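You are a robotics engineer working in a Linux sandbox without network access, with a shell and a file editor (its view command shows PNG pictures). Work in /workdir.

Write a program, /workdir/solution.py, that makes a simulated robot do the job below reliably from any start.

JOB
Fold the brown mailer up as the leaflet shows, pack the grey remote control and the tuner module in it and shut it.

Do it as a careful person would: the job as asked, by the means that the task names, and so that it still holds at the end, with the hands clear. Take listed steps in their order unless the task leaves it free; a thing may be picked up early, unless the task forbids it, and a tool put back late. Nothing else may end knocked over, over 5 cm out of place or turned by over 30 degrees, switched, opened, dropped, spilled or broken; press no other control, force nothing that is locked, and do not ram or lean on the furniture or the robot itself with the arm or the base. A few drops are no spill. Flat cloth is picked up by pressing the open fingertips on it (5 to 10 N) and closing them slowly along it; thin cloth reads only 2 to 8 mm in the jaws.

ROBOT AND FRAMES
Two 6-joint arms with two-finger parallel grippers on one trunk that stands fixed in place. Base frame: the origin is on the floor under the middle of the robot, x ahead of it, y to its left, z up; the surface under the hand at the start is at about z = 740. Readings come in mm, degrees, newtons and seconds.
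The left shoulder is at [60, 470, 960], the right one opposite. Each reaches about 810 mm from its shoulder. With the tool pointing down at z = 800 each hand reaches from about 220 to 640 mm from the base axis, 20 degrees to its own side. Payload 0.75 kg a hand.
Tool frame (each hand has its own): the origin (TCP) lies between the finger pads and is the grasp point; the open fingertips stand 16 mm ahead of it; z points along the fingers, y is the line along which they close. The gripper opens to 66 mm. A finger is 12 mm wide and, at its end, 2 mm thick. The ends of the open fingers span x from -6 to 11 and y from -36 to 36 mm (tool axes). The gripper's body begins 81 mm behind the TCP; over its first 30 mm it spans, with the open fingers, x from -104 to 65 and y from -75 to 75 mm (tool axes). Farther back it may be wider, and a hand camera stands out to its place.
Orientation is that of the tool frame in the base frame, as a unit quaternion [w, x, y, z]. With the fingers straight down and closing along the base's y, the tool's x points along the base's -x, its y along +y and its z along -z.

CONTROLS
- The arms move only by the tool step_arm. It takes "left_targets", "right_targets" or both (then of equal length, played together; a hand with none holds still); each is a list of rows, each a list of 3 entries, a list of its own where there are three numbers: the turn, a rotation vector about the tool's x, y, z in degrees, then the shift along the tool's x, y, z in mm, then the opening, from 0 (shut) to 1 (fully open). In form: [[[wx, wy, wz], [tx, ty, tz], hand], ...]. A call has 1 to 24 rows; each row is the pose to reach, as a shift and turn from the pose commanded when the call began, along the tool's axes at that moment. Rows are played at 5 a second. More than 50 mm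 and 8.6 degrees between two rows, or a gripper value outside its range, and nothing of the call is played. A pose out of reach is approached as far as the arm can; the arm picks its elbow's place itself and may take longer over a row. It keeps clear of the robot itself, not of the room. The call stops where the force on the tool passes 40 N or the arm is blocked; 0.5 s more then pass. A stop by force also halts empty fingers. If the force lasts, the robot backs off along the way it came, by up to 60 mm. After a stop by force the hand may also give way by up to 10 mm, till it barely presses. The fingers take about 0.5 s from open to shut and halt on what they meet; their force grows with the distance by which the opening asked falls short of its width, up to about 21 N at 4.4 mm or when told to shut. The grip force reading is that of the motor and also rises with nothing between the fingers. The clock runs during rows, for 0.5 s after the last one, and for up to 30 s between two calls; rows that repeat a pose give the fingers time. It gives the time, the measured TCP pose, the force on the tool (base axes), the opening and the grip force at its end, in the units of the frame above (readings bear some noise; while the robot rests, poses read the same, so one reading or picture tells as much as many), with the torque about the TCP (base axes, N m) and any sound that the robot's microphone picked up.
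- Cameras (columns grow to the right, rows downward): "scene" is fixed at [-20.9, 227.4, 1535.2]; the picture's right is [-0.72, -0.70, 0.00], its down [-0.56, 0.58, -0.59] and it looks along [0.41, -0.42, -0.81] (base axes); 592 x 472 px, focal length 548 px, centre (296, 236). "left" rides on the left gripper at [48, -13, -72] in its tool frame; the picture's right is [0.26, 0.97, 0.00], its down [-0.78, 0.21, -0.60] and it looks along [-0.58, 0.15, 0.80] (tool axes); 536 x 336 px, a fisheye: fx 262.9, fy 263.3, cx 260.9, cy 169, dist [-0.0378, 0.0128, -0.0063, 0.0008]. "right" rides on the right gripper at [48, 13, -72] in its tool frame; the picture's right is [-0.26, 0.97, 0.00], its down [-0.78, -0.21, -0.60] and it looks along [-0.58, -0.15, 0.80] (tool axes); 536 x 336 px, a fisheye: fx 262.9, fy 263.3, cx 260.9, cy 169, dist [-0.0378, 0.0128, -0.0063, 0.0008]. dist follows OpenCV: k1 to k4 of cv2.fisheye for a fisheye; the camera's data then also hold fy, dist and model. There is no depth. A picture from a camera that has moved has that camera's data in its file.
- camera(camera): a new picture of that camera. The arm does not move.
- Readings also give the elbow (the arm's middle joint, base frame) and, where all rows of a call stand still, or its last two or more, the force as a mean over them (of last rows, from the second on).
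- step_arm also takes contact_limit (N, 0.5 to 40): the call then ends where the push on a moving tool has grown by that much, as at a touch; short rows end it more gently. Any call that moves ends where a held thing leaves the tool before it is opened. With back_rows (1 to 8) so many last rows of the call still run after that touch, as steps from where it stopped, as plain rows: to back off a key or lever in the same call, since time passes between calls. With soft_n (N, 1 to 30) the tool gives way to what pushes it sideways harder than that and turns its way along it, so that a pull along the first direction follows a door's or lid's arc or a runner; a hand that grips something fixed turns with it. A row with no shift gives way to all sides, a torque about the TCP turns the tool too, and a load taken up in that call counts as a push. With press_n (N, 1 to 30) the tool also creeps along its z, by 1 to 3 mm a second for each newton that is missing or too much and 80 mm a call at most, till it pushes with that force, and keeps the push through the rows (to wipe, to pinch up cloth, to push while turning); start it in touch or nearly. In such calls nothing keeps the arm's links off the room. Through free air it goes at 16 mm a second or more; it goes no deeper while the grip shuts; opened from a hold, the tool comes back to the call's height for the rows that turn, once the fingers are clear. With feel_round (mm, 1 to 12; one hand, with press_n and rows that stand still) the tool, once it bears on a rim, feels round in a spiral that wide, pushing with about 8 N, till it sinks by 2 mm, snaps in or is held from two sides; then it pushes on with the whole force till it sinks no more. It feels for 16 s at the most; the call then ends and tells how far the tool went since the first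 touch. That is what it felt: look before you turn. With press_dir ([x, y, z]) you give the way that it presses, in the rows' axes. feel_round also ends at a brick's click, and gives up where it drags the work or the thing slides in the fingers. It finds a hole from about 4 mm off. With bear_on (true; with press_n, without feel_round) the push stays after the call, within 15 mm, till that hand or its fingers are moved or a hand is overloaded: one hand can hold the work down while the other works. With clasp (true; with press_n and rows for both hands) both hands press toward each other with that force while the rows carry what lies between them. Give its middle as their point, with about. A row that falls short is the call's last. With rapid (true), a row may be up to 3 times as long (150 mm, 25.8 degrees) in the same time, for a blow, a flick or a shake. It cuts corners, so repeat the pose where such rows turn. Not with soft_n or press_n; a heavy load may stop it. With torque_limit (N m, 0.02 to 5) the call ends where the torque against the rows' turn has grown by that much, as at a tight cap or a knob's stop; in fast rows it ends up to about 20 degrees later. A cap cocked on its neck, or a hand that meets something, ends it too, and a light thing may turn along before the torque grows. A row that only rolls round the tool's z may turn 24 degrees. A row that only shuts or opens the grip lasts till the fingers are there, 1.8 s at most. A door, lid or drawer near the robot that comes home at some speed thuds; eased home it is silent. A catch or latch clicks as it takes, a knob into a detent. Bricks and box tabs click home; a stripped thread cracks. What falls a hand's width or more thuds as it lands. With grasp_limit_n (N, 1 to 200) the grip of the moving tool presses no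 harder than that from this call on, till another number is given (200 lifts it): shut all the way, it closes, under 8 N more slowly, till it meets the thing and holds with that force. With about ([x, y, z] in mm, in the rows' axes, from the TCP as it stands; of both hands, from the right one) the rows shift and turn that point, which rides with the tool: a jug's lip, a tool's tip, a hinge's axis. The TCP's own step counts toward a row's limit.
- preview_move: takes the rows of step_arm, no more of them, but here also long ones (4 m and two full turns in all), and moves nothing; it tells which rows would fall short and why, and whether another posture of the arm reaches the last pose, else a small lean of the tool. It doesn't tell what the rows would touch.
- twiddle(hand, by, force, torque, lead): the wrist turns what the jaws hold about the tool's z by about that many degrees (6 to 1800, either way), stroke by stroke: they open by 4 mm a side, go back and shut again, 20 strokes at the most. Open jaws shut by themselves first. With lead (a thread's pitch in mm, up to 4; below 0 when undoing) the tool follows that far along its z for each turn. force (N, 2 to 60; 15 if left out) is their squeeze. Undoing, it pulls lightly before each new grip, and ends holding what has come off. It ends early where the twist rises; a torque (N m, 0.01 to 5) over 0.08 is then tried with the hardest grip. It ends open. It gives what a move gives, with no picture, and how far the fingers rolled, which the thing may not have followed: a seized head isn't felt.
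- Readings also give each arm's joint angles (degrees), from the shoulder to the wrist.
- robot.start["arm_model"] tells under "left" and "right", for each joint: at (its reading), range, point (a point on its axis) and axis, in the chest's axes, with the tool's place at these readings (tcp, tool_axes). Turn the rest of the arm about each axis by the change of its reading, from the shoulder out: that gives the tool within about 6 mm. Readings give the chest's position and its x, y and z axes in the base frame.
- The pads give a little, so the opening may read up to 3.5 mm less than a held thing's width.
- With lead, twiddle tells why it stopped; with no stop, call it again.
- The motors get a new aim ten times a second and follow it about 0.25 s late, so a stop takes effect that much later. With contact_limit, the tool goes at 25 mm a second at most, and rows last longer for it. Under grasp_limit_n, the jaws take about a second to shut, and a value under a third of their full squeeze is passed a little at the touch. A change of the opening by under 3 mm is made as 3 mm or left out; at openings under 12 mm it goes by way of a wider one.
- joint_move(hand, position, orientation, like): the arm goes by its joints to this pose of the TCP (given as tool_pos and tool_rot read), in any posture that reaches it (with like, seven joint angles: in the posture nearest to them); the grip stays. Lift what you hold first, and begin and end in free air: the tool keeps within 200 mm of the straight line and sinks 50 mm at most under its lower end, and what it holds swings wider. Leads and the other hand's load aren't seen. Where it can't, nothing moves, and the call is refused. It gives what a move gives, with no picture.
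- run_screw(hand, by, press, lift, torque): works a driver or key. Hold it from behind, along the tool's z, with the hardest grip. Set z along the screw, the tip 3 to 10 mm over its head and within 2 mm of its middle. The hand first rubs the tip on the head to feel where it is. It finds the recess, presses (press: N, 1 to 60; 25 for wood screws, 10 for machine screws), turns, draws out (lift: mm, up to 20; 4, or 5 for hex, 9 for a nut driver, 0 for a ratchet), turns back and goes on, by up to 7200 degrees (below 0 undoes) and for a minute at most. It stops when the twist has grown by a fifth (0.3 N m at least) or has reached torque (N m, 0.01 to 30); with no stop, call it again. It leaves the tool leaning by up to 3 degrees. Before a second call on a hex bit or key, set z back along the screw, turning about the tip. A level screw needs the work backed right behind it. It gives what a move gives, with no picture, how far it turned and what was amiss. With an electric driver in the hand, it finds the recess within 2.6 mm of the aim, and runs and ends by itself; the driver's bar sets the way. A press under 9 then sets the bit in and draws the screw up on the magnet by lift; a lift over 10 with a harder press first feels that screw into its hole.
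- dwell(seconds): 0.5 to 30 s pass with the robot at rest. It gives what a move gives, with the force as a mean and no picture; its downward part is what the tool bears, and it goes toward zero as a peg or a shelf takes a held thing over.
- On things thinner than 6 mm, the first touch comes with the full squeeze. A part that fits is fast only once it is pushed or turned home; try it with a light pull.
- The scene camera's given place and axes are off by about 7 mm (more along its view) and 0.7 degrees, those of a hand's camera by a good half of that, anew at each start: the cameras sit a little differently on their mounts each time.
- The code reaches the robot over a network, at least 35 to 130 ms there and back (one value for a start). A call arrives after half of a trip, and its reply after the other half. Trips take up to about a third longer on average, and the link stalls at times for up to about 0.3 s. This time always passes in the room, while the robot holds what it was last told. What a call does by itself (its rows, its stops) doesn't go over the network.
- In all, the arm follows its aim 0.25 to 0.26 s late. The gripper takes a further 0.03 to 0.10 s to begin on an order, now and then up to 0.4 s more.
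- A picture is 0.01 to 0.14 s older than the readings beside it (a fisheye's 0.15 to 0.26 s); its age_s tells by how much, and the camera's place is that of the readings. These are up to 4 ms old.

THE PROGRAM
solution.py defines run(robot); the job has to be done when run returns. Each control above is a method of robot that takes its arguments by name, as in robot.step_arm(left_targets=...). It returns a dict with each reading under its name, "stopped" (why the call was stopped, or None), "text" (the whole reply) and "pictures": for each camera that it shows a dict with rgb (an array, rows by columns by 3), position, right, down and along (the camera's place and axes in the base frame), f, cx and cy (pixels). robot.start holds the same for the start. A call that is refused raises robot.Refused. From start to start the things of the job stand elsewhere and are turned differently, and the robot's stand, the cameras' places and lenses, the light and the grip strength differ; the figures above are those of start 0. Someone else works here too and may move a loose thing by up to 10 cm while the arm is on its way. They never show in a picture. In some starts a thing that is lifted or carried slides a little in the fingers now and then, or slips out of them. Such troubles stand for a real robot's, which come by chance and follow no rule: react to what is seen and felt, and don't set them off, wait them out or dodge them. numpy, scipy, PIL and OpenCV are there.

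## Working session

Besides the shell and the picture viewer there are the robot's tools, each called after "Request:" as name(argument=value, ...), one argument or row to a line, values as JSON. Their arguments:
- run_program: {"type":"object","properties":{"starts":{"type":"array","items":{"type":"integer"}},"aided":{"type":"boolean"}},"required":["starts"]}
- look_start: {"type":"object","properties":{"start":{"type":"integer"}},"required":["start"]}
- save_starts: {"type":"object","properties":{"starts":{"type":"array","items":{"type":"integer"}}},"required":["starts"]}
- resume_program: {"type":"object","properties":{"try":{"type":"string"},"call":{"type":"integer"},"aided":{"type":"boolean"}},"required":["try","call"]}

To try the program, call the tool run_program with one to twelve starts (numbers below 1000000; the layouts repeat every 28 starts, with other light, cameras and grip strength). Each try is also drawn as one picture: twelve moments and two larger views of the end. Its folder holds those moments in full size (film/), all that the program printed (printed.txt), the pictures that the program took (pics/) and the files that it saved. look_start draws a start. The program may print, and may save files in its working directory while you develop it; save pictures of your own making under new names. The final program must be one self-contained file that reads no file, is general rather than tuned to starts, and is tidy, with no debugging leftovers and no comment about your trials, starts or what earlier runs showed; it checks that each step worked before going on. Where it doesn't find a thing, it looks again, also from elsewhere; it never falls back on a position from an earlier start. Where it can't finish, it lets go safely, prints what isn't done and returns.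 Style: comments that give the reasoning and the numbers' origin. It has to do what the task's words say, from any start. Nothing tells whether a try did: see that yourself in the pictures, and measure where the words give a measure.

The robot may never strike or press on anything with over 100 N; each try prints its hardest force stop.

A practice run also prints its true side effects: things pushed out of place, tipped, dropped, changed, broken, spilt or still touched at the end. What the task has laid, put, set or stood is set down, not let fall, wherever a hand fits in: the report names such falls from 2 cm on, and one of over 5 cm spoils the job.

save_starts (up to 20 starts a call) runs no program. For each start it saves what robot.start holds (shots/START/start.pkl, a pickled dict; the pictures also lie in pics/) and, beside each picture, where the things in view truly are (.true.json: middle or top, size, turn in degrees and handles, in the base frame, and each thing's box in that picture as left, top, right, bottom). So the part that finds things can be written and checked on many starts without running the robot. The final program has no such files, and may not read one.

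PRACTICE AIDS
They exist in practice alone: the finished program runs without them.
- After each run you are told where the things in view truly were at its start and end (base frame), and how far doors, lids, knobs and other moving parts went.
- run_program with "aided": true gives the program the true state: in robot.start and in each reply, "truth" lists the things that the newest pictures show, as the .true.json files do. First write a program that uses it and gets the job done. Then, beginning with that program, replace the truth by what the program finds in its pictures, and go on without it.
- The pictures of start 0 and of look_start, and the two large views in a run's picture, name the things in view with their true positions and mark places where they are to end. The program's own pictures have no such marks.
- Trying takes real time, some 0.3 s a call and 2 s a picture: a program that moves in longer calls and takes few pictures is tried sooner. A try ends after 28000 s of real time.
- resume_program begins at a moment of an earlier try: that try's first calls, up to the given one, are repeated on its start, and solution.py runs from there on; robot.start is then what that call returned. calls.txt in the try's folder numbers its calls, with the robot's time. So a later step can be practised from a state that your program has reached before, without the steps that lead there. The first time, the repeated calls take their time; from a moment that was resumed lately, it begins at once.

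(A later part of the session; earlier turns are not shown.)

```bash
cd /workdir && cat src/e_bench.py src/f_setup.py src/probe.py
```

```text
# --------------------------------------------------------------------- keeping track of the mailer

# Hand poses for pictures: the fingertips' x, y and z from the mailer, heading, pitch and roll.
# The first is the usual one, from which the whole mailer is in view. Calibration takes poses
# like those of the work, because the errors of the readings change with the posture.
OVERVIEWS = ((-70, 60, 200, -15, 88, 0), (-40, 150, 190, -60, 80, 0))
FIRST_SIGHTS = ((0, 90, 200, -20, 90, 0), (20, 70, 140, -40, 75, 70), (0, 150, 130, -90, 60, 0),
                (60, 120, 120, -100, 65, -70))
CLOSE_SIGHTS = (OVERVIEWS[0], (-60, 100, 100, -20, 70, 30), (0, 20, 100, -60, 60, 90), (0, 150, 100, -90, 60, 0),
                (60, 120, 100, -110, 60, -70), (60, 80, 110, -70, 85, -80), (0, 20, 100, -60, 60, -90), OVERVIEWS[1])

# A picture of the flat blank: the joint readings, the camera's pose from the blank, how well that
# is known, and the number of the place where the blank lay.
Sighting = namedtuple('Sighting', 'arm joints weights camera sureness place')


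class Bench(Rig):
    """The robot, and what it knows of the mailer: its pose B and its crease angles."""

    def __init__(self, robot):
        super().__init__(robot)
        self.B, self.angles = None, dict.fromkeys(list(PANELS)[1:], 0.0)
        self.sightings, self.places = [], []
        self.goods = {}         # name: pose, while it lies on the table
        self.mat = self.area = self.room = self.left_edge = None        # see map_table

    def at(self, arm, point, R, grip=0.0, finger=0, force=(0, 0, 0)):
        """The row that puts the fingertips at a point; all in the mailer's frame, mirrored for the right hand.

        With finger 1 or -1 it is the tip of the finger on that side of the tool's y.
        """
        R = arm.mirror @ R @ arm.mirror
        tip = TIP + finger * arm.sign * grip * OPEN / 2 * Y_AXIS
        return Row(self.B @ pose(arm.mirror @ point - R @ tip, R), grip, self.B[:3, :3] @ arm.mirror @ force)

    def tip(self, arm):
        """Where the fingertips are, in the terms of at()."""
        return arm.mirror @ apply(inv(self.B) @ arm.tool(), TIP)

    def find_blank(self):
        """Roughly; the scene camera is asked first, as it is less far off than the hands."""
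        for height in (0, 90):
            self.play({arm: arm.swing(Row(pose((330, (330 - height) * arm.sign, 1000 + height),
                                               aim(-20 * arm.sign, 90)), 1.0)) for arm in self.arms})
            for arm in (None, *self.arms):
                score, self.B = find_blank(self.look(arm))
                if score > .55:
                    return
        raise Trouble('the flat mailer was not found')

    def calibrate(self, sights):
        """Learn the errors of both arms' readings from pictures of the flat blank.

        The left hand looks first and last, so if someone moves the blank meanwhile, the pictures
        disagree. Then they are dropped and taken again.
        """
        for _ in range(3):
            before = len(self.sightings), [arm.errors for arm in self.arms]
            self.places.append(self.B)
            if all(self.sight_blank(arm, some) for arm, some in
                   ((self.left, sights), (self.right, sights), (self.left, sights[:1]))):
                return
            del self.sightings[before[0]:], self.places[-1]
            self.left.errors, self.right.errors = before[1]
            self.find_blank()
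        raise Trouble('the arms could not be calibrated on the blank')

    def sight_blank(self, arm, sights):
        """Take pictures from these poses; tells whether most were good and agree with all before."""
        good, misfit = 0, 0.0
        for x, y, z, heading, pitch, roll in sights:
            R = arm.mirror @ aim(heading, pitch, roll) @ arm.mirror
            poses = [pose(self.B[:3, 3] + arm.mirror @ (x, y + nearer, z) - R @ TIP, R) for nearer in (0, 40, 80, 120)]
            self.travel(arm, Row(max(poses, key=lambda T: min(arm.margin(T), 10)), 1.0), wait=1)
            camera, fit = fit_camera(self.look(arm), self.B, sum(s.arm is arm for s in self.sightings) < 3)
            if fit.count > 60 and fit.share > .6:
                # Beside the picture's own error there is play in the joints: 0.4 mm and 0.12 degrees.
                spread = inv(fit.information) + np.diag(np.repeat((.4, .12), 3) ** 2)
                q = arm.solve(arm.reading)
                self.sightings.append(Sighting(arm, q, arm.weights(q), inv(self.B) @ camera,
                                               np.linalg.cholesky(inv(spread)).T, len(self.places) - 1))
                good, misfit = good + 1, self.fit_errors()
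        self.park(arm)
        return good > len(sights) / 2 and misfit < 6

    def fit_errors(self):
        """Fit the errors and the blank's places to all sightings; returns the worst one's misfit."""
        n = len(ERROR_SIZES)

        def unpack(x):
            return ({self.left: x[:n], self.right: x[n:2 * n]},
                    [B @ planar(d) for B, d in zip(self.places, x[2 * n:].reshape(-1, 3))])

        def misfits(x):
            errors, places = unpack(x * sizes)
            return np.concatenate([x] + [
                s.sureness @ to_six(inv(places[s.place] @ s.camera) @ s.arm.true_pose(s.joints, errors[s.arm], s.weights)
                                    @ s.arm.mount @ from_six(errors[s.arm][12:18])) for s in self.sightings])

        sizes = np.r_[ERROR_SIZES, ERROR_SIZES, (40, 40, 6) * len(self.places)]
        start = np.r_[self.left.errors, self.right.errors, (0, 0, 0) * len(self.places)] / sizes
        result = least_squares(misfits, start, loss='soft_l1', f_scale=2, max_nfev=8)
        errors, self.places = unpack(result.x * sizes)
        self.B = self.places[-1]
        for arm in self.arms:
            arm.errors = errors[arm]
            arm.order = arm.order._replace(row=arm.row._replace(pose=arm.pose_at(arm.order.joints)))
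        return norm(result.fun[len(sizes):].reshape(-1, 6), axis=1).max() / np.sqrt(6)

    def survey(self, arm, scans=None, sights=OVERVIEWS):
        """Measure the mailer's pose and creases anew; scans gives angles to try for doubtful creases."""
        for x, y, z, *angles in sights:
            self.travel(arm, self.at(arm, (x, y, z), aim(*angles), 1.0), wait=1)
            view = self.look(arm)
            if self.measure(view, self.B, scans) or self.measure(view, scan_place(view, self.B, self.angles), scans):
                return view
        raise Trouble('the mailer does not look as it should')

    def measure(self, view, B, scans):
        """Fit the mailer to a view, and keep the result if most of the silhouette agrees."""
        # A crease that has not been worked springs back flat; a worked one may rest some degrees off.
        loose = {name: 5 if abs(angle) > 5 else 1 for name, angle in self.angles.items()}
        angles = self.angles
        for _ in range(2):
            for name, choices in (scans or {}).items():
                angles = {**angles, name: scan_crease(view, B, angles, name, choices)}
                loose[name] = 8
            B, angles, fit = fit_mailer(view, B, angles, loose)
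        if fit.count < 60 or fit.share < .5:
            return False
        self.B, self.angles = B, {name: angle if loose[name] > 1 else 0.0 for name, angle in angles.items()}
        return True


# ------------------------------------------------------------------------------------ the goods

def scan_table(bench, shift=0):
    """Views from three places of either hand, so that together they see past the fingers."""
    views = []
    for x, y in ((380, 440), (270, 190), (330, 330)):
        bench.play({arm: arm.swing(Row(pose((x + shift, (y - shift) * arm.sign, 1000), aim(-10 * arm.sign, 90)), 1.0))
                    for arm in bench.arms})
        views += [bench.look(arm) for arm in bench.arms]
    return views


def map_table(bench, views):
    """Note how far the green mat is free: up to the leaflet's foot, and up to a neighbour's place on the left."""
    blank = Plan.cover(mailer_faces(bench.B, {})[::2], 12)
    bench.mat = Plan.filled((Plan.mean(views, lambda view: view.green, 0) > .5) | blank, 40)
    bench.left_edge = Plan.Y[(bench.mat & (abs(Plan.X - 450) < 150)).mean(1) > .2].max()
    ahead = ~bench.mat & (Plan.X > 500)
    bench.room = np.median([Plan.X[0, row].min(initial=800) for row in ahead[abs(Plan.Y[:, 0]) < 90]])
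    bench.area = bench.mat | (Plan.X > 260) & (Plan.X < bench.room - 15) & (Plan.Y < bench.left_edge + 45)


def locate_goods(bench, names, views=None):
    """Find goods on the table, roughly."""
    for shift in (0, 45, -30):
        views = views or scan_table(bench, shift)
        allowed = bench.area & ~Plan.cover(mailer_faces(bench.B, bench.angles)[:1])
        # The remote comes first: the tuner's shape would fit on it too, but not the other way round.
        for name in sorted(names):
            score, T = find_block(views, GOODS[name], allowed)
            if score < .6:
                break
            bench.goods[name] = T
            allowed &= ~Plan.cover(block_faces(T, GOODS[name]), 20)
        else:
            return
        views = None
    raise Trouble(f'the {name} was not found')


def over_block(T, turn, height, back=0.0, grip=1.0):
    """The row for fingers pointing down across a block at T, their tips at a height over its foot."""
    R = aim(turn, 90)
    return Row(T @ pose(height * Z_AXIS + back * R[:, 0] - TIP[2] * R[:, 2], R), grip)


def best_turn(arm, *places):
    """Which way round the hand takes a block: the one that leaves the joints most room."""
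    return max((90, -90), key=lambda turn: min(arm.margin(over_block(T, turn, height, back).pose) for T in places
                                               for height, back in ((6, 0), (100, 60))))


def pick(bench, name):
    """Take a good by its sides and lift it 2 cm; returns the arm and its turn."""
    size = GOODS[name]
    for _ in range(4):
        T = bench.goods[name]
        arm = bench.left if T[1, 3] > bench.B[1, 3] else bench.right
        turn = best_turn(arm, T)
        # From the first pose the fingers hide nothing of it; the second shows it is still there.
        bench.travel(arm, over_block(T, turn, 100, 60), wait=1)
        view = bench.look(arm)
        _, T = find_block([view], size, np.hypot(Plan.X - T[0, 3], Plan.Y - T[1, 3]) < 40)
        T, fit = fit_block(view, T if T[:3, 0] @ bench.goods[name][:3, 0] > 0 else T @ planar((0, 0, 180)), size)
        if fit.share > .5:
            bench.go(arm, over_block(T, turn, 45), wait=1)
            T, fit = fit_block(bench.look(arm), T, size)
        if fit.share > .5:
            bench.go(arm, over_block(T, turn, 22), over_block(T, turn, 6), mm=8, wait=1)
            bench.grip(arm, 0.0, grasp_limit_n=200)
            if abs(arm.width - size[0]) < 5:
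                bench.goods[name] = T
                return arm, turn
            bench.grip(arm, 1.0)
        bench.rise(arm, 90)
        locate_goods(bench, bench.goods)
    raise Trouble(f'the {name} could not be picked up')


def carry(bench, arm, name, rows):
    """Play rows with a good in the hand, and make sure that it is still there."""
    bench.trace(arm, rows, carrying=True)
    if arm.width < GOODS[name][0] - 8:
        raise Slipped(f'the {name} slipped')


def move_good(bench, name, spot):
    """Carry a good to a free spot, 3 cm over the table so that it has not far to fall."""
    arm, turn = pick(bench, name)
    T = bench.goods[name]
    goal = max((on_table(*spot, yaw_of(T) + d) for d in range(-90, 91, 15)),
               key=lambda G: min(arm.margin(over_block(G, turn, 6).pose), 20) - abs(G[0, 1]) * 5)
    path = [over_block(P, turn, height, grip=0.0) for P, height in ((T, 36), (goal, 36), (goal, 12))]
    try:
        carry(bench, arm, name, arm.line(path, mm=15))
        bench.go(arm, over_block(goal, turn, 5, grip=0.0), mm=3, wait=1)
        bench.goods[name] = goal
    except Slipped:
        pass
    bench.grip(arm, 1.0)
    bench.rise(arm, 90)


# --------------------------------------------------------------------------------- making room

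# Nearer, the hands meet the robot's deck; farther or to a side, they do not reach across the mailer.
WORK_X, WORK_Y = 376, -10


def slide_path(B, goal, room):
    """Poses of the blank on its way, 5 mm or less apart; the lid's end stays short of room."""
    rim = np.concatenate(mailer_faces(np.eye(4), {}))
    start, end = (vec(*T[:2, 3], yaw_of(T)) for T in (B, goal))
    path = []
    for x, y, yaw in np.linspace(start, end, int(norm((end - start) * (1, 1, 2)) / 5) + 2):
        path.append(on_table(min(x, room - 4 - (rim @ rot(Z_AXIS, yaw)[0]).max()), y, yaw))
    return path


def needed_room(path):
    """Cells of the plan that the blank passes over or that the fingers need beside it."""
    sides = apply(path[-1], [(x, y, 0) for x, y in ((-130, 180), (-70, 275), (45, 275), (125, 180),
                                                    (125, -180), (45, -275), (-70, -275), (-130, -180))])
    return Plan.cover([face for B in path[::2] + path[-1:] for face in mailer_faces(B, {})[::2]], 15) | Plan.cover([sides])


def free_spot(bench, name, needed):
    """The nearest place for a good on its own side: clear of the work, of the mat's edges, and easy to reach."""
    T, length = bench.goods[name], GOODS[name][1]
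    others = Plan.cover([block_faces(P, GOODS[other])[0] for other, P in bench.goods.items() if other != name], 30)
    free = bench.area & (Plan.Y < bench.left_edge) & ~needed & ~others
    space = cv2.distanceTransform(free.astype(np.uint8), cv2.DIST_L2, 5) * Plan.CELL
    reach = np.hypot(Plan.X - 60, Plan.Y - 470 * np.sign(T[1, 3] - bench.B[1, 3]))
    merit = (np.minimum(space, length / 2 + 22) - .05 * np.hypot(Plan.X - T[0, 3], Plan.Y - T[1, 3])
             - np.maximum(reach - 570, 0) - np.maximum(310 - Plan.X, 0))
    spot = np.unravel_index(merit.argmax(), merit.shape)
    return Plan.X[spot], Plan.Y[spot]


def clear_table(bench):
    """Choose the place for the work, and move the goods out of its way."""
    views = scan_table(bench)
    map_table(bench, views)
    goal = on_table(min(WORK_X, bench.room - END_X - 8), WORK_Y, 0)
    for _ in range(5):
        locate_goods(bench, GOODS, views)
        needed = needed_room(slide_path(bench.B, goal, bench.room))
        in_way = [name for name, T in bench.goods.items() if (Plan.cover(block_faces(T, GOODS[name])) & needed).any()]
        if not in_way:
            return goal
        for name in in_way:
            move_good(bench, name, free_spot(bench, name, needed))
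        views = None
    raise Trouble('no room could be made for the mailer')


def slide_blank(bench, goal, room=np.inf):
    """Draw the blank to a goal with a fingertip on either side wall."""
    for _ in range(5):
        distance, angle = gap(bench.B, goal)
        if distance < 7 and angle < 2.5:
            return
        path = [bench.B] + slide_path(bench.B, goal, room)[1:]

        def touch(arm, B, height, force=np.zeros(3)):
            R = aim(-90 * arm.sign, 62)
            return Row(pose(apply(B, (20, 128 * arm.sign, CARD + sole(R, 0) + height)) - R @ TIP, R), 0.0, force)

        def pull(arm, last, B):
            # The card rubs on the mat with 0.4 of the fingers' 5 N.
            way = (touch(arm, B, 0).pose - touch(arm, last, 0).pose)[:3, 3]
            return touch(arm, B, 0, 2 * way / (norm(way) + .5) - 5 * Z_AXIS)

        bench.play({arm: arm.swing(touch(arm, path[0], 80)) for arm in bench.arms})
        bench.play({arm: arm.line([touch(arm, path[0], 8)], mm=15) for arm in bench.arms})
        bench.play({arm: [touch(arm, path[0], 0, -f * Z_AXIS) for f in (0, 2, 4, 5)]
                    + [pull(arm, a, b) for a, b in zip(path, path[1:])] for arm in bench.arms})
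        bench.play({arm: [touch(arm, path[-1], 0, -f * Z_AXIS) for f in (5, 5, 2, 0)]
                    + arm.line([touch(arm, path[-1], 90)]) for arm in bench.arms})
        bench.B = path[-1]
        bench.park(bench.left)
        bench.survey(bench.right)
    raise Trouble('the mailer could not be drawn into place')


def set_up(bench):
    bench.find_blank()
    bench.calibrate(FIRST_SIGHTS)


def make_room(bench):
    slide_blank(bench, clear_table(bench), bench.room)
    bench.park(*bench.arms)
    bench.calibrate(CLOSE_SIGHTS)


# ============================ development probe (not part of the final program)
import pickle, copy, inspect, traceback, time, os
np.set_printoptions(precision=1, suppress=True, linewidth=250)
TN = {n: 'brown mailer ' + {'front': 'front wall', 'back': 'back wall', 'lid': 'lid', 'tuck': 'tuck flap'}.get(
    n, n.replace('outer', 'outer wall').replace('top', 'wall top').replace('inner', 'inner wall').replace('wing', 'lid wing')) for n in list(PANELS)[1:]}
def short(n): return ''.join(w[0] for w in n.split()[:-1]) + n.split()[-1][:3] if ' ' in n else n
class Spy:
    def __init__(s, robot):
        s.robot, s.start, s.Refused = robot, robot.start, robot.Refused
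        s.moves = []; s.n = 0; s.ang = {}; s.B = None; s.things = {}; s.lines = []; s.log = []; s.states = {}; s.shown = {}; s.last = robot.start; s.t0 = time.time(); s.note(robot.start)
    def note(s, r):
        T = r.get('truth')
        if T:
            T = {t['name']: t for t in (T['things'] if isinstance(T, dict) else T)}; s.things.update(T)
            s.ang.update({n: T[k]['now'] for n, k in TN.items() if k in T}); m = T.get('brown mailer')
            if m: s.B = on_table(*m['centre'][:2], m['yaw'] + 90)
        return r
    def call(s, f, k):
        r = s.note(getattr(s.robot, f)(**k)); s.n += 1
        if f != 'camera': s.last = r
        if r.get('stopped'): s.say('STOP', r['stopped'][:90])
        if r.get('heard'): s.say('HEARD', r['heard'])
        for key in r:
            if 'out of reach' in key: s.say('REACH', key[:6], str(r[key])[:150])
        return r
    def step_arm(s, **k): return s.call('step_arm', k)
    def camera(s, **k): return s.call('camera', k)
    def dwell(s, **k): return s.call('dwell', k)
    def say(s, *a): s.lines.append(f'#{s.n} ' + ' '.join(str(np.round(x, 1)) if isinstance(x, (np.ndarray, float)) else str(x) for x in a))
    def changes(s):
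        now = {k: round(v) for k, v in s.ang.items()}; out = ' '.join(f'{short(k)}={v}' for k, v in now.items() if abs(v - s.shown.get(k, 0)) > 1)
        s.shown.update({k: v for k, v in now.items() if abs(v - s.shown.get(k, 0)) > 1})
        if s.B is not None:
            b = vec(*s.B[:2, 3], yaw_of(s.B)).round().astype(int)
            if abs(b - s.shown.get('B', 0)).max() > 1: s.shown['B'] = b; out += f' B{b}'
        return out
def caller():
    skip = ('caller', 'play', 'trace', 'go', 'travel', 'grip', 'press', 'rise', 'park', 'carry', 'look', 'survey', 'measure', 'wrapped', '<genexpr>', '<listcomp>')
    f = inspect.currentframe()
    while f.f_code.co_name in skip: f = f.f_back
    return f'{f.f_code.co_name}:{f.f_lineno - f.f_code.co_firstlineno}'
def wrap(cls, name):
    def deco(g):
        f = cls[name] if isinstance(cls, dict) else getattr(cls, name)
        def wrapped(*a, **k): return g(f, *a, **k)
        cls.__setitem__(name, wrapped) if isinstance(cls, dict) else setattr(cls, name, wrapped)
    return deco
@wrap(Rig, 'play')
def play(f, b, paths, *a, **k):
    s = b.robot
    if hasattr(type(s.robot), 'check'): s.robot.check(b, b.orders_for(paths), caller())
    try: return f(b, paths, *a, **k)
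    finally:
        for arm in paths:
            q = arm.solve(arm.reading); o = arm.order
            if q is not None: s.moves.append((s.n, arm.name, caller(), o.joints, o.lead, arm.solve(o.command), q, o.row.force))
        for arm in list(paths)[:2 if 'tuck_in' in caller() else 1]:
          if b.B is not None: s.say('.', caller(), arm.name[0], b.tip(arm), 'e', (b.tip(arm) - arm.mirror @ apply(inv(b.B) @ arm.row.pose, TIP)).round().astype(int), 'F', (arm.mirror @ b.B[:3, :3].T @ s.last[arm.name + '_ft_force']).round().astype(int), 'w', arm.width, s.changes())
@wrap(Rig, 'look')
def look(f, b, arm=None):
    s = b.robot; v = f(b, arm); v.arm = arm
    s.log.append(dict(n=s.n, cam=arm.name if arm else 'scene', by=caller(), picture=v.picture, camera=v.camera, seen=v.seen > 0, B=b.B, angles=dict(b.angles), tB=s.B, tang=dict(s.ang), things={k: t for k, t in s.things.items() if 'mailer' not in k}, goods=dict(b.goods)))
    return v
def off(s, B): return None if s.B is None else vec(*(inv(s.B) @ B)[:2, 3], yaw_of(inv(s.B) @ B))
FITS = []
@wrap(Fit, '__init__')
def fit_init(f, self, *a): f(self, *a); FITS.append(self)
def fit_says(): x = FITS[-1]; return f'n{x.count} s{x.share:.2f} e{x.error:.2f}'
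@wrap(Bench, 'measure')
def measure(f, b, view, B, scans):
    ok = f(b, view, B, scans); s = b.robot; s.log[-1].update(fitB=b.B, fit=dict(b.angles), ok=ok, scans=scans)
    s.say('SURVEY', caller(), view.arm.name[0], ok, fit_says(), 'B', vec(*b.B[:2, 3], yaw_of(b.B)).round(), 'off', off(s, b.B), ' '.join(f'{short(k)}={v:.0f}/{s.ang.get(k, -99):.0f}' for k, v in b.angles.items() if (abs(v - s.ang.get(k, v)) > 5 or k in (scans or ()))))
    return ok
@wrap(Bench, 'fit_errors')
def fit_errors(f, b): m = f(b); b.robot.say('. cal', b.sightings[-1].arm.name[0], fit_says(), 'misfit', m, 'off', off(b.robot, b.B)); return m
@wrap(globals(), 'fit_block')
def _fit_block(f, view, T, size):
    R, fit = f(view, T, size); s = SPY[0]; t = s.things.get('tuner module' if size[0] == 40 else 'grey remote control')
    s.say('BLOCK', caller(), fit_says(), vec(*R[:2, 3], yaw_of(R)).round(), 'off', t and vec(*(R[:2, 3] - t['centre'][:2]), (yaw_of(R) - t['yaw'] + 90) % 180 - 90)); return R, fit
@wrap(globals(), 'find_block')
def _find_block(f, view, size, *a):
    sc, T = f(view, size, *a); SPY[0].say('. find', size[1], f'{sc:.2f}', vec(*T[:2, 3], yaw_of(T)).round()); return sc, T
@wrap(globals(), 'map_table')
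def _map_table(f, b, v): f(b, v); b.robot.say('MAP room', b.room, 'edge', b.left_edge)
@wrap(globals(), 'free_spot')
def _free_spot(f, b, *a): r = f(b, *a); b.robot.say('SPOT', a[0], vec(*r)); return r
SPY = []
def freeze(b):
    return dict(B=b.B, angles=dict(b.angles), goods=dict(b.goods), places=list(b.places), sightings=[(x.arm.name, *x[1:]) for x in b.sightings], more={k: v for k, v in vars(b).items() if k not in ('robot', 'arms', 'left', 'right', 'sightings', 'B', 'angles', 'goods', 'places')},
                arms=[(a.errors, tuple(a.order.row), tuple(a.order[1:])) for a in b.arms], spy=(b.robot.n, dict(b.robot.ang), b.robot.B, dict(b.robot.things)), last={k: v for k, v in b.robot.last.items() if k != 'pictures'})
def thaw(b, st):
    b.B, b.angles, b.goods, b.places = st['B'], dict(st['angles']), dict(st['goods']), list(st['places']); vars(b).update(st['more'])
    b.sightings = [Sighting(getattr(b, x[0]), *x[1:]) for x in st['sightings']]
    for a, (e, row, rest) in zip(b.arms, st['arms']): a.errors = e; a.order = Order(Row(*row), *rest)
    s = b.robot; s.n, s.ang, s.B, s.things = st['spy']
def run(robot):
    s = Spy(robot); SPY[:] = [s]; b = Bench(s); names = [f.__name__ for f in STEPS]; first = 0
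    try:
        if RESUME:
            import glob
            thaw(b, pickle.load(open(glob.glob(f'/workdir/runs/{RESUME[0]}/states.pkl')[0], 'rb'))[RESUME[1]]); first = names.index(RESUME[1]) + 1
        if hasattr(type(robot), 'prepare'): first = robot.prepare(b, names, first)
        for f in STEPS[first:]:
            f(b); s.states[f.__name__] = freeze(b); s.say('MARK', f.__name__, 't', s.last.get('t'), f'real {time.time() - s.t0:.0f}', s.changes())
            if f.__name__ == UNTIL: break
        print('ok')
    except Exception as e:
        s.say('FAIL', [f'{x.name}:{x.lineno}' for x in traceback.extract_tb(e.__traceback__) if x.name != 'wrapped'][1:], repr(e)); print(s.lines[-1][-150:])
    finally:
        open('say.txt', 'w').write('\n'.join(s.lines) + '\n'); pickle.dump(s.moves, open('moves.pkl', 'wb')); pickle.dump(s.log, open('log.pkl', 'wb')); pickle.dump(s.states, open('states.pkl', 'wb'))
```

```bash
cd /workdir && cat src/g_fold.py
```

```text
# -------------------------------------------------------------------------------- folding the tray
# A crease of this card springs back fully from 12 degrees, and from more to about 0.58 of the
# excess. So a flap that is to stay upright is first folded nearly double.

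HOLD = 12       # N on the floor panel: far more than it takes to bend a crease (2 to 3 N)


def hold_floor(bench, arm, x=0, pitch=60):
    R = aim(-90, pitch, 180)
    bench.travel(arm, bench.at(arm, (x, 42, 85), R))
    bench.go(arm, bench.at(arm, (x, 42, 10), R), mm=15)
    bench.trace(arm, [bench.at(arm, (x, 42, 4), R, force=(0, 0, -HOLD * k)) for k in (.2, .4, .7, 1)])


def let_go(bench, arm):
    bench.press(arm, .6 * HOLD, .3 * HOLD, 0)
    bench.rise(arm, 80)


def slide_tray(bench, arm, x, y):
    """Slide the mailer by the wall that the hand holds, and set it square."""
    goal = on_table(x, y, 0)
    bench.go(arm, Row(goal @ inv(bench.B) @ arm.row.pose, 0.0, -Z_AXIS), mm=5, deg=1.5, wait=1)
    bench.B = goal


def sole(R, finger):
    """How far the lowest corner of a fingertip lies under the middle of its inner edge."""
    return -min((R @ (x, finger * y, 0))[2] for x in (-5.5, 5.5) for y in (0, 2))


def beside(bench, arm, x, y, z, pitch, grip=1.0, force=(0, 0, 0)):
    """The row for the outer finger's tip at a side flap; its jaws close across the flap's edge."""
    R = aim(-90, pitch, -90)
    return bench.at(arm, (x, y, z + sole(R, 1)), R, grip, 1, force)


def pry_up(bench, arm, x, edge, length, squeeze, top, depth):
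    """Lift a side flap off the table by its edge.

    No finger fits under flat card. So the outer pad stands on the table, the jaws press it against
    the edge with a set force, and it rises, taking the edge along by friction. The inner finger
    stays in the air, and the other hand takes up the push.
    """
    holder, hinge = bench.other(arm), edge - length

    def row(y, z, angle=0.0, share=0.0, grip=1.0):
        c, s = cos_sin(angle)
        return beside(bench, arm, x, y, z, 81, force=.75 * squeeze * share * vec(0, -c, -s))._replace(grip=grip)

    def braced(shares):
        push = row(edge, 0, share=1 - 4 / squeeze).force
        return [holder.row._replace(force=-HOLD * Z_AXIS - k * push) for k in shares]

    bench.travel(arm, row(edge + 7, 80))
    bench.go(arm, row(edge + 7, 5), mm=15)
    bench.go(arm, row(edge + 7, -depth), row(edge + 2, -depth), mm=2)
    bench.play({arm: [row(edge, -depth, 0, k, 0.0) for k in (.3, .6, 1)], holder: braced((.3, .6, 1))},
               grasp_limit_n=squeeze)
    arc = [(hinge + length * cos_sin(a)[0], length * cos_sin(a)[1], a) for a in range(1, top + 1)]
    bench.trace(arm, [row(*place, 1, 0.0) for place in arc])
    y, z, _ = arc[-1]
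    bench.play({arm: [row(y, z + 1, top, .5), row(y + 5, z + 3)], holder: braced((.5, 0))}, grasp_limit_n=200)
    bench.go(arm, row(edge + 7, z + 3), mm=15)


def crease_ear(bench, arm, end, depth):
    """Leave an ear upright; end is 1 for the back wall's and -1 for the front wall's."""
    name = f'{arm.name} {"back" if end > 0 else "front"} ear'
    if bench.angles[name] < 15:
        pry_up(bench, arm, 82 * end, 143, 53, 4, 53, depth)
    else:
        bench.travel(arm, beside(bench, arm, 82 * end, 150, 80, 80))

    def row(y, z, angle=0):
        # The hand stands upright at the front, where the deck is near; at the back it leans to reach.
        return beside(bench, arm, 82 * end, y, z, np.interp(angle, (80, 140), (65 if end > 0 else 80, 80)), .8)

    def under(angle):
        (c, s), r = cos_sin(angle), np.interp(angle, (10, 45), (48, 42))
        return row(EAR_Y + r * c + HALF * s, r * s - HALF * c, angle)

    bench.go(arm, row(149, 6), row(138, 7), *map(under, range(20, 161, 10)), mm=10, wait=2)
    bench.go(arm, row(80, 45, 160), row(100, 70, 160), row(100, 110, 160))
    bench.angles[name] = 86.0


def prepare_side(bench, arm):
    """Crease both ears of a side, and bend its inner wall so that a finger fits under it later."""
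    holder, inner = bench.other(arm), f'{arm.name} inner'
    ears = {1: f'{arm.name} back ear', -1: f'{arm.name} front ear'}
    bench.park(arm)
    hold_floor(bench, holder)
    bench.survey(arm)
    for depth in (1.5, 3, 2, 4):        # mm by which the finger aims under the table's top
        for end, ear in ears.items():
            if bench.angles[ear] < 75:
                crease_ear(bench, arm, end, depth)
        if bench.angles[inner] < 14:
            pry_up(bench, arm, -3, 221, 60, 9, 46, depth)
            bench.angles[inner] = 20.0
            bench.rise(arm, 80)
        bench.survey(arm, {inner: range(0, 45, 5), **dict.fromkeys(ears.values(), range(0, 101, 10))})
        if bench.angles[inner] >= 14 and all(bench.angles[ear] >= 75 for ear in ears.values()):
            return
    raise Trouble(f'the flaps on the {arm.name} could not be lifted')


def tilt_wall(bench, arm, end):
    """Bend the back (end 1) or front wall up by its ear, so that a finger fits under it later."""
    name, R, pinch = ('back', aim(0, 96), (36, 36)) if end > 0 else ('front', aim(0, 76), (30, 38))
    point = vec((WALL_X + pinch[0]) * end, EAR_Y + 1, HALF + pinch[1]) + 10 * R[:, 2]

    def row(angle, grip=0.0, over=0):
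        T = turn_about((WALL_X * end, 0, HALF), -end * Y_AXIS, angle) @ pose(point, R)
        return bench.at(arm, T[:3, 3] + (0, 0, over), T[:3, :3], grip)

    for _ in range(3):
        now = bench.angles[name]
        bench.travel(arm, row(now, .4, 60))
        bench.go(arm, row(now, .4), mm=15, wait=1)
        bench.grip(arm, 0.0, grasp_limit_n=200)
        # Beyond 54 degrees the hand's camera would meet the other ear.
        bench.trace(arm, map(row, [*np.arange(now, 54, 3), 54, 54, 49, 44, 39, 34]))
        bench.grip(arm, .3)
        bench.rise(arm, 70)
        bench.angles[name] = 15.0
        bench.survey(arm, {name: range(0, 41, 3)})
        if bench.angles[name] > 8:
            return
    raise Trouble(f'the {name} wall could not be lifted')


def raise_front(bench, arm):
    """Push the front wall upright with one finger, and end holding it between both."""
    def row(x, z, grip=1.0, upright=0.0, force=0.0):
        R = rot(X_AXIS, -15 * upright) @ aim(0, 84 + 6 * upright, -90)
        return bench.at(arm, (x, 44, z + sole(aim(0, 84, -90), 1)), R, grip, 1, (force, 0, 0))

    def under(angle, r, grip=1.0):
        c, s = cos_sin(angle)
        return row(-WALL_X - r * c - HALF * s, max(r * s - HALF * c, 0), grip, np.interp(angle, (30, 90), (0, 1)),
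                   grip * np.interp(angle, (0, 30, 90), (1, 1.6, 2.5)))

    bench.travel(arm, row(-125, 80))
    bench.go(arm, row(-125, 4), mm=15, wait=1)
    bench.go(arm, row(-112, 4), mm=4)
    bench.trace(arm, [under(a, np.interp(a, (0, 50), (56, 46))) for a in (*range(6, 31, 3), *range(35, 91, 5))])
    bench.trace(arm, [under(90, r, grip) for r, grip in ((43, .8), (40, .6), (38, .4), (36, .2), (36, 0), (36, 0))])
    bench.angles['front'] = 87.0


def astride(bench, arm, x, z, pitch, grip, y=EAR_Y + 1):
    """The row for fingers that reach in over the front wall, one on each side of a side wall."""
    R = aim(0, pitch, 180)
    return bench.at(arm, (x, y, z + sole(R, 0)), R, grip)


def prop_front(bench, arm):
    """Stand the open fingers astride the front ear: they pin the floor and keep the front wall up."""
    bench.travel(arm, astride(bench, arm, 0, 100, 56, .4))
    bench.go(arm, astride(bench, arm, 10, 35, 48, .4), astride(bench, arm, 23, 9, 44, .4), mm=12, wait=1)
    bench.go(arm, astride(bench, arm, 26, CARD, 44, .4), mm=3, wait=1)
    bench.press(arm, 3, 6, 10, 14)


def raise_back(bench, arm):
    """Raise the back wall by the lid's far end, where it takes least force, till its ear is in the other hand."""
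    holder, start = bench.other(arm), bench.angles['back']

    def row(angle, inward, away=(0, 0, 0)):
        # The lower finger goes under the tuck from the side, and the hand rolls as the lid rises.
        share = np.interp(angle, (start, 90), (0, 1))
        point = vec(WALL_X + 200, 78.5, 0) + inward * vec(.33, -.82, -.47)
        R = aim(-68 - 4 * share, 28, -62 + 52 * share)
        return bench.at(arm, apply(turn_about((WALL_X, 0, HALF), -Y_AXIS, angle), point) + away, R, 1.0, 1)

    bench.travel(arm, row(start - 3, -25, (0, 0, 60)))
    bench.go(arm, row(start - 3, 16, (0, 35, 0)), row(start - 3, 16), mm=12)
    # The lid's own crease gives by some degrees, so the push goes on to 96.
    bench.trace(arm, [row(a, np.interp(a, (start, start + 20), (16, 32))) for a in np.linspace(start, 96, 31)])
    bench.trace(holder, [holder.row._replace(grip=0.0, force=-10 * Z_AXIS)] * 3, grasp_limit_n=200)
    bench.go(arm, row(86, 32), row(86, -25), mm=10)
    bench.angles['back'] = 87.0


def at_side(bench, arm, y, z, pitch, width=0.0, force=(0, 0)):
    """The row for the inner finger's tip at a side wall, 22 mm ahead of its middle to miss the lid."""
    R = aim(-90, pitch, -90) @ rot(Y_AXIS, -12)
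    return bench.at(arm, (-22, y, z), R, width / OPEN, -1, (0, *force))


def roll_side(bench, arm):
    """Raise an outer side wall, roll the inner wall over the ears, and press its tabs into their slots."""
    def row(*place, **more):
        return at_side(bench, arm, *place, **more)

    def raising(angle):
        point = (SIDE_Y, HALF) + np.interp(angle, (25, 55, 80), (84, 78, 72)) * vec(*cos_sin(angle))
        return row(*point, np.interp(angle, (55, 88), (50, 76)), np.interp(angle, (45, 65), (0, 22)), cos_sin(angle + 95))

    def both(y, z, outer_y, outer_z, *force):
        return row(y, z, np.degrees(np.arctan2(outer_y - y, z - outer_z)), np.hypot(outer_y - y, z - outer_z), force)

    bench.travel(arm, row(232, 45, 50))
    bench.go(arm, row(226, 10, 50), mm=12, wait=1)
    bench.go(arm, *(row(*p, 50) for p in ((214, 10), (209, 21), (201, 31), (186, 31), (171, 34))), mm=4)
    bench.trace(arm, map(raising, (*range(25, 46, 2), *range(48, 91, 3))))
    tips = vec((93, 73.5, 114.5, 68, -1, 0), (91, 73, 112.5, 67.5, -1.5, -4), (88.5, 71.5, 110, 66, -2, -8), (86, 68, 107.5, 62.5, -2, -10),
               (84, 64, 105, 58, -2, -10), (78, 55, 100, 50, -1, -4),
               (68, 40, 98, 40, 0, 0), (65, 29, 96, 33, 0, 0), (73, 28.5, 95, 32, 0, 0), (80, 30.5, 95, 32, 0, 0),
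               (87, 33, 95, 32, 0, 0))
    for a, b in zip(tips, tips[1:]):
        bench.trace(arm, [both(*p) for p in np.linspace(a, b, 5)[1:]])
    bench.trace(arm, [row(90.5, 32, pitch) for pitch in (83, 83, 86, 90, 90)])
    # Sliding down the pinched wall draws the tabs to their slots.
    for heights in ((31, 30, 28, 26), (24, 22, 20, 18)):
        bench.trace(arm, [row(90.5, z, 90, force=(0, -min(12, 3 * (32 - z)))) for z in heights], grasp_limit_n=14)
    bench.trace(arm, [Row(arm.tool() @ pose((0, 0, -3)), .4)] * 3, grasp_limit_n=200)
    bench.rise(arm, 60)
    bench.go(arm, row(89, 80, 90), wait=3)
    bench.go(arm, row(89, 69, 90), mm=4, wait=1)
    bench.trace(arm, [row(89, 65, 90, force=(0, -force)) for force in (3, 6, 9, 12, 15, 18, 20, 20)])
    bench.rise(arm, 30)


def lock_side(bench, arm):
    bench.clicks = 0
    roll_side(bench, arm)
    if bench.clicks < 2:
        raise Trouble(f'the tabs of the {arm.name} wall did not click home')
    bench.angles.update({f'{arm.name} {part}': 90.0 for part in ('outer', 'top', 'inner', 'front ear', 'back ear')})


def prepare_left(bench):
    prepare_side(bench, bench.left)
    bench.park(bench.left)
    let_go(bench, bench.right)


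def prepare_right(bench):
    prepare_side(bench, bench.right)


def tilt_walls(bench):
    tilt_wall(bench, bench.right, 1)
    if bench.B[0, 3] < WORK_X - 7:
        # With the lid off the table there is room under the leaning leaflet.
        let_go(bench, bench.left)
        slide_blank(bench, on_table(WORK_X, WORK_Y, 0))
        hold_floor(bench, bench.left)
    tilt_wall(bench, bench.right, -1)
    let_go(bench, bench.left)


def raise_walls(bench):
    left, right = bench.arms
    hold_floor(bench, left, 22, 66)
    bench.survey(right)
    raise_front(bench, right)
    let_go(bench, left)
    bench.survey(left, {'front': range(10, 101, 10)}, OVERVIEWS[::-1])
    prop_front(bench, left)
    bench.grip(right, .3)
    bench.rise(right, 70)


def raise_lid(bench):
    right = bench.right
    bench.survey(right, {'front': range(10, 101, 10)}, OVERVIEWS[::-1])
    raise_back(bench, right)
    bench.survey(right, {'back': range(10, 101, 10)}, OVERVIEWS[::-1])


def lock_right(bench):
    lock_side(bench, bench.right)


def lock_left(bench):
    left, right = bench.arms
    bench.go(left, Row(left.row.pose, .4), wait=2)
    bench.rise(left, 90)
    bench.go(left, astride(bench, left, -10, 130, 60, .4))
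    bench.park(left)
    bench.survey(right)
    bench.travel(right, astride(bench, right, -6, 100, 58, .45, 89))
    bench.go(right, astride(bench, right, 6, 40, 53, .45, 89), astride(bench, right, 18, 9, 50, .45, 89), mm=12, wait=1)
    # The left hand's body will reach 363 mm out, and the neighbour's things begin 35 mm beyond the mat.
    aside = max(bench.left_edge - 335, -70)
    if aside < WORK_Y - 5:
        bench.grip(right, 0.0, grasp_limit_n=200)
        slide_tray(bench, right, WORK_X, aside)
        bench.go(right, astride(bench, right, 18, 9, 50, .45, 89), wait=2)
    bench.go(right, astride(bench, right, 18, CARD, 50, .45, 89), mm=3, wait=1)
    bench.press(right, 3, 6, 10, 14)
    bench.grip(right, 0.0, grasp_limit_n=200)
    bench.survey(left, None, OVERVIEWS[::-1])
    lock_side(bench, left)
    bench.park(left)
    bench.press(right, 8, 4, 1)
    slide_tray(bench, right, WORK_X, WORK_Y)
    bench.go(right, Row(right.row.pose, .45), wait=2)
    bench.go(right, astride(bench, right, 6, 40, 53, .45, 89), astride(bench, right, -6, 110, 58, .45, 89), mm=15)
```

```bash
cd /workdir && cat src/h_pack.py
```

```text
# ------------------------------------------------------------------------------------- packing
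# The lid stands over the back wall, so a hand only gets into the tray leaning toward the front.
# Both goods therefore go in at the back, and the first is drawn forward to make room.

INSIDE = ((-35, 90, 190, -80, 85, 0), (-45, 60, 200, -40, 88, 0))      # poses that see the tray's floor


def leaning(bench, turn, x, z, lean, grip=0.0, force=(0, 0, 0)):
    """The row for fingertips in the tray's middle plane, with the jaws closing from front to back."""
    R = rot(Y_AXIS, -lean) @ aim(turn, 90)
    return Row(bench.B @ pose(vec(x, 0, z) - TIP[2] * R[:, 2], R), grip, bench.B[:3, :3] @ force)


def leaning_turn(bench, arm):
    return max((90, -90), key=lambda turn: arm.margin(leaning(bench, turn, 16, 10, 22).pose))


def put_in(bench, name, x, lean, extra):
    """Set a good down in the tray at x; its lower edge is 5 mm plus extra over the fingers' reach."""
    arm, _ = pick(bench, name)
    turn, width = leaning_turn(bench, arm), GOODS[name][0]
    z = CARD + 5 + width / 2 * cos_sin(lean)[1] + extra

    def row(height, grip=0.0):
        # Going down half as slanted as the hand leans keeps both fingers clear of the walls.
        return leaning(bench, turn, x - (height - z) * np.tan(np.radians(lean)) / 2, height, lean, grip)

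    aside = Row(pose(230 * arm.sign * Y_AXIS) @ row(120).pose, 0.0)
    carry(bench, arm, name, arm.line([Row(pose(90 * Z_AXIS) @ arm.row.pose, 0.0)], mm=15))
    carry(bench, arm, name, arm.swing(aside))
    carry(bench, arm, name, arm.line([row(120), row(z + 8)], mm=15))
    bench.go(arm, row(z), mm=3, wait=1)
    bench.grip(arm, (width + 8) / OPEN)
    bench.go(arm, row(z + 25, arm.row.grip), mm=8)
    bench.go(arm, row(130, arm.row.grip), mm=15)
    del bench.goods[name]
    return arm


def find_inside(bench, view, name, x_range):
    """How far back in the tray a good lies."""
    allowed = Plan.cover([apply(bench.B, [(x_range[i], y, 0) for i, y in ((0, -55), (1, -55), (1, 55), (0, 55))])])
    score, T = find_block([view], GOODS[name], allowed, CARD)
    T, fit = fit_block(view, pose(CARD * Z_AXIS) @ T, GOODS[name])
    if score < .5 or fit.share < .3:
        raise Trouble(f'the {name} is not in the mailer')
    return (inv(bench.B) @ T)[0, 3]


def draw_tuner(bench, arm, start, end):
    """Draw the tuner from one x to another with a fingertip on its top."""
    turn, top = leaning_turn(bench, arm), CARD + GOODS['tuner module'][2] - 1

    def row(x, z, force=(0, 0, 0)):
        # The spot and the lean suit the place: clear of the lid at the back, and of the front wall ahead.
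        spot = x + np.interp(start, (-30, 0), (10, 6))
        return leaning(bench, turn, spot, z, np.interp(x, (-24, 16), (17.5, 22)), force=force)

    bench.travel(arm, row(-20, 130))
    bench.go(arm, row(max(start - 6, -28), top + 25), mm=15)
    bench.go(arm, row(start, top), mm=4, wait=1)
    bench.trace(arm, [row(start, top, (0, 0, -2))] * 2
                + [row(x, top, (.7 * np.sign(end - start), 0, -2)) for x in np.linspace(start, end, 12)])
    bench.go(arm, row(end - 2, 60), row(-20, 130), mm=12)


def settle_tuner(bench, arm, search, wanted):
    """Look for the tuner within one range of x and bring it into another; returns the last view."""
    for _ in range(5):
        view = bench.survey(arm, None, INSIDE)
        x = find_inside(bench, view, 'tuner module', search)
        if wanted[0] < x < wanted[1]:
            return view
        draw_tuner(bench, arm, x, np.mean(wanted))
    raise Trouble('the tuner module could not be brought to its place in the mailer')


def pack_tuner(bench):
    bench.survey(bench.right)
    locate_goods(bench, bench.goods)
    arm = put_in(bench, 'tuner module', 16, 22, 0)
    settle_tuner(bench, arm, (-36, 36), (-30, -16))     # leaves 45 mm or more for the remote
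    bench.park(arm)


def pack_remote(bench):
    arm = put_in(bench, 'remote control', 28, 27, 3)
    # The opening fingers push the tuner forward, but the tuck has to come down in front of it.
    find_inside(bench, settle_tuner(bench, arm, (-36, -5), (-27, -8)), 'remote control', (5, 36))
    bench.park(arm)


# ------------------------------------------------------------------------------ shutting the lid

SHUT_X = 360        # the lid's top is reached only this near


def at_front(bench, arm, x, y, z, grip):
    return bench.at(arm, (x, y, z), aim(-90, 85), grip)


def hold_front(bench, arm):
    """Pinch the front wall from above and press down on it."""
    bench.travel(arm, at_front(bench, arm, -75, 220, 100, .45))
    bench.go(arm, *(at_front(bench, arm, x, 28, z, .45) for x, z in ((-75, 90), (-57, 72), (-57, 38))), mm=15, wait=1)
    bench.grip(arm, 0.0, grasp_limit_n=200)


def free_front(bench, arm):
    bench.press(arm, 4, 0)
    bench.grip(arm, .4)
    bench.go(arm, *(at_front(bench, arm, *point, .4) for point in ((-57, 28, 72), (-75, 28, 90), (-75, 220, 100))))


def crease_tuck(bench, arm):
    """Pinch the tuck from the side and roll it to 112 degrees; it springs back to about 55."""
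    lid = panel_frames(bench.angles)['lid']

    def row(angle, y=53, grip=0.0):
        T = lid @ turn_about((TUCK_X, 0, 0), -Y_AXIS, angle) @ pose((TUCK_X + 35, y, 0), aim(-90, 0, 90))
        return bench.at(arm, T[:3, 3], T[:3, :3], grip)

    now = bench.angles['tuck']
    bench.travel(arm, row(now, 170, .6))
    bench.go(arm, row(now, 53, .6), mm=15, wait=1)
    bench.grip(arm, 0.0, grasp_limit_n=200)
    bench.trace(arm, map(row, [*np.arange(now, 112, 4.5), 112, 112, *range(105, 55, -7)]))
    bench.grip(arm, .4)
    bench.go(arm, row(56, 170, .4), mm=15)
    bench.angles['tuck'] = 54.0


def crease_wing(bench, arm):
    """Sweep a wing round with one fingertip and press it flat on the lid; it springs back to square."""
    lid, name = panel_frames(bench.angles)['lid'], f'{arm.name} wing'

    def row(out, ahead, grip=1.0, force=(0, 0)):
        # Low on the wing, so that the push bends the wing's crease and not the lid's.
        T = lid @ pose((LID_X + 57, WING_Y + out, ahead), aim(-90, 0, -90) @ rot(Y_AXIS, 15))
        return bench.at(arm, T[:3, 3], T[:3, :3], grip, -1, lid[:3, :3] @ (0, *force))

    def behind(angle):
        (c, s), r = cos_sin(angle), np.interp(angle, (30, 90), (45, 39))
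        give = np.interp(angle, (0, 25, 50, 100), (0, 6, 6, 0))         # the lid yields to the push
        return row(r * c + 2 * s, r * s - 2 * c + give, force=(-s, c))

    bench.travel(arm, Row(pose(50 * Z_AXIS) @ row(130, -22).pose, 1.0))
    bench.go(arm, row(80, -22), row(45, -22), mm=15)
    bench.trace(arm, map(behind, range(-20, 143, 6)))
    bench.trace(arm, [row(-32, HALF + 33 * g, g) for g in (.8, .6, .4, .2, .1, 0, 0, 0)], grasp_limit_n=10)
    bench.trace(arm, [row(-32, HALF + 33 * g, g) for g in (.3, .6, 1)]
                + [row(*p) for p in ((-20, 42), (0, 45), (20, 42), (40, 40), (70, 40), (100, 40))], grasp_limit_n=200)
    bench.angles[name] = 91.0


def crease_right(bench):
    left, right = bench.arms
    hold_front(bench, left)
    slide_tray(bench, left, SHUT_X, 0)
    bench.press(left, 3, 6, 8)
    bench.survey(right, None, OVERVIEWS[::-1])
    crease_tuck(bench, right)
    crease_wing(bench, right)
    bench.park(right)
    free_front(bench, left)
    bench.survey(left, {'right wing': range(0, 101, 10), 'tuck': range(0, 91, 10)})
    bench.park(left)


def crease_left(bench):
    left, right = bench.arms
    hold_front(bench, right)
    # The left hand will lie level, 12 cm over the table, and has to clear the neighbour's things.
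    slide_tray(bench, right, SHUT_X, min(bench.left_edge - 305, 0))
    bench.press(right, 3, 6, 8)
    bench.survey(left, None, OVERVIEWS[::-1])
    crease_wing(bench, left)
    bench.park(left)
    free_front(bench, right)
    bench.survey(right, {'left wing': range(0, 101, 10)})


def outside(bench, arm, name, r, lid, tuck, R, force=0.0, off=0.0):
    """The row for shut fingertips on the outside of the lid or the tuck, r from its crease."""
    T = panel_frames({'back': 90, 'lid': lid, 'tuck': tuck})[name]
    inward = T[:3, 2]
    corner = max((R @ (x, y, 0) for x in (-5.5, 0, 5.5) for y in (-2, 0, 2)), key=lambda c: c @ inward - .01 * c @ c)
    point = apply(T, (PANELS[name][1][0] + r, 0, -HALF - off))
    # On the tuck, friction carries a quarter as much again toward the crease.
    return bench.at(arm, point - corner, R, force=force * (inward - .25 * (name == 'tuck') * T[:3, 0]))


def tuck_in(bench):
    """Fold the tuck under and tip the lid, till the tuck is behind the front wall; then press the lid home.

    The tuck's edge clears that wall only if it is bent by 104 degrees when the lid passes 60. Bent
    by much more than 120, it would keep too little spring to hold the lid shut by friction. The left
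    fingertips stay on one spot of the tuck and so set both angles. The right ones press on the lid
    near its crease: that keeps the left ones from slipping, and the light box from sliding away.
    """
    left, right = bench.arms
    trims = dict.fromkeys(bench.arms, np.zeros(3))

    def on_lid(lid, force=0.0, off=0.0):
        R = aim(np.interp(lid, (20, 50), (-112, -90)), np.interp(lid, (20, 50), (36, 62)), -90)
        return outside(bench, right, 'lid', 32, lid, 0, R, force, off)

    def on_tuck(lid, tuck, force=0.0, off=0.0, r=44):
        R = aim(-20, np.interp(lid + tuck, (100, 165), (70, 55)))
        return outside(bench, left, 'tuck', r, lid, tuck, R, force, off)

    def play(paths, trimmed=None):
        """The arms yield by up to 6 mm a newton here, so what one falls short is added to its next rows."""
        bench.play({arm: [row._replace(pose=pose(trims[arm]) @ row.pose) for row in rows] for arm, rows in paths.items()})
        if trimmed:
            trims[trimmed] = trims[trimmed] + .7 * (apply(paths[trimmed][-1].pose, TIP) - apply(trimmed.tool(), TIP))

    # Lid, tuck, and the left and right forces that these angles take.
    steps = vec((0, 53, 0, 0), (10, 70, .6, 0), (20, 85, 1.1, .7), (32, 101, 1.6, 2.5), (44, 112, 1.8, 3.6),
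                (53, 115, 1.9, 4.3), (62, 115, 1.9, 5))
    bench.park(right)
    bench.travel(left, Row(pose((0, 100, 10)) @ on_tuck(0, 53, 0, 30).pose, 0.0))
    for off in (16, 7):
        play({left: left.line([on_tuck(0, 53, 0, off)], mm=12)}, left)
    for a, b in zip(steps, steps[1:]):
        if a[0] == 20:
            bench.travel(right, Row(pose((0, -140, 70)) @ on_lid(20, 0, 20).pose, 0.0))
            play({right: right.line([on_lid(20, 0, 20)], mm=15)}, right)
            play({right: [on_lid(20, 0, off) for off in (16, 12, 8, 4, 0)] + [on_lid(20, a[3])]})
        part = np.linspace(a, b, 7)[1:]
        play({left: [on_tuck(*p[:3]) for p in part], **({right: [on_lid(p[0], p[3]) for p in part]} if a[0] >= 20 else {})}, left)
        bench.angles.update(lid=b[0], tuck=b[1])
    # The left fingertips now stand just over the front wall, and the tuck slides down behind them.
    play({left: [on_tuck(62 + 11 * k, 115 - 6 * k, 2.1, r=44 - 22 * k) for k in np.linspace(0, 1, 7)[1:]],
          right: [on_lid(62 + 11 * k, 5 + 4 * k) for k in np.linspace(0, 1, 7)[1:]]})
    play({left: [on_tuck(73, 107, force, off, 20) for force, off in ((1.4, 0), (.7, 0), (0, 5), (0, 15), (0, 25), (0, 35))],
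          right: [on_lid(lid, 9) for lid in (74, 75, 76, 78, 80, 82)]})
    play({right: [on_lid(90, force) for force in (9, 11, 13, 13, 13, 8, 4, 0)]})
    bench.play({arm: arm.line([Row(pose(90 * Z_AXIS) @ arm.row.pose, 0.0)]) for arm in bench.arms})
    bench.angles.update(lid=90.0, tuck=90.0)


def press_lid(bench, arm):
    """Press on the lid near its front; returns how far it then stands over the walls."""
    def row(force, off=0):
        return outside(bench, arm, 'lid', 92, 90, 90, aim(-60, 85), force, off)

    bench.travel(arm, row(0, 70))
    bench.go(arm, row(0, 15), mm=15)
    bench.trace(arm, [row(0, off) for off in (12, 9, 6, 3, 0)] + [row(force) for force in (2, 4, 6, 6)])
    height = (arm.tool() - arm.row.pose)[2, 3]
    bench.rise(arm, 70)
    return height


def shut_lid(bench):
    tuck_in(bench)
    bench.park(bench.left)
    bench.survey(bench.right, {'lid': range(0, 91, 5)}, OVERVIEWS[::-1])
    if bench.angles['lid'] < 72:
        raise Trouble('the lid did not stay shut')
    if press_lid(bench, bench.right) > 7:
        raise Trouble('something keeps the lid from shutting fully')
    bench.park(bench.right)


STEPS = (set_up, make_room, prepare_left, prepare_right, tilt_walls, raise_walls, raise_lid, lock_right, lock_left,
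         pack_tuner, pack_remote, crease_right, crease_left, shut_lid)


def run(robot):
    bench = Bench(robot)
    try:
        for step in STEPS:
            step(bench)
    except (Trouble, robot.Refused) as trouble:
        print(f'Not finished: {trouble}.')
```

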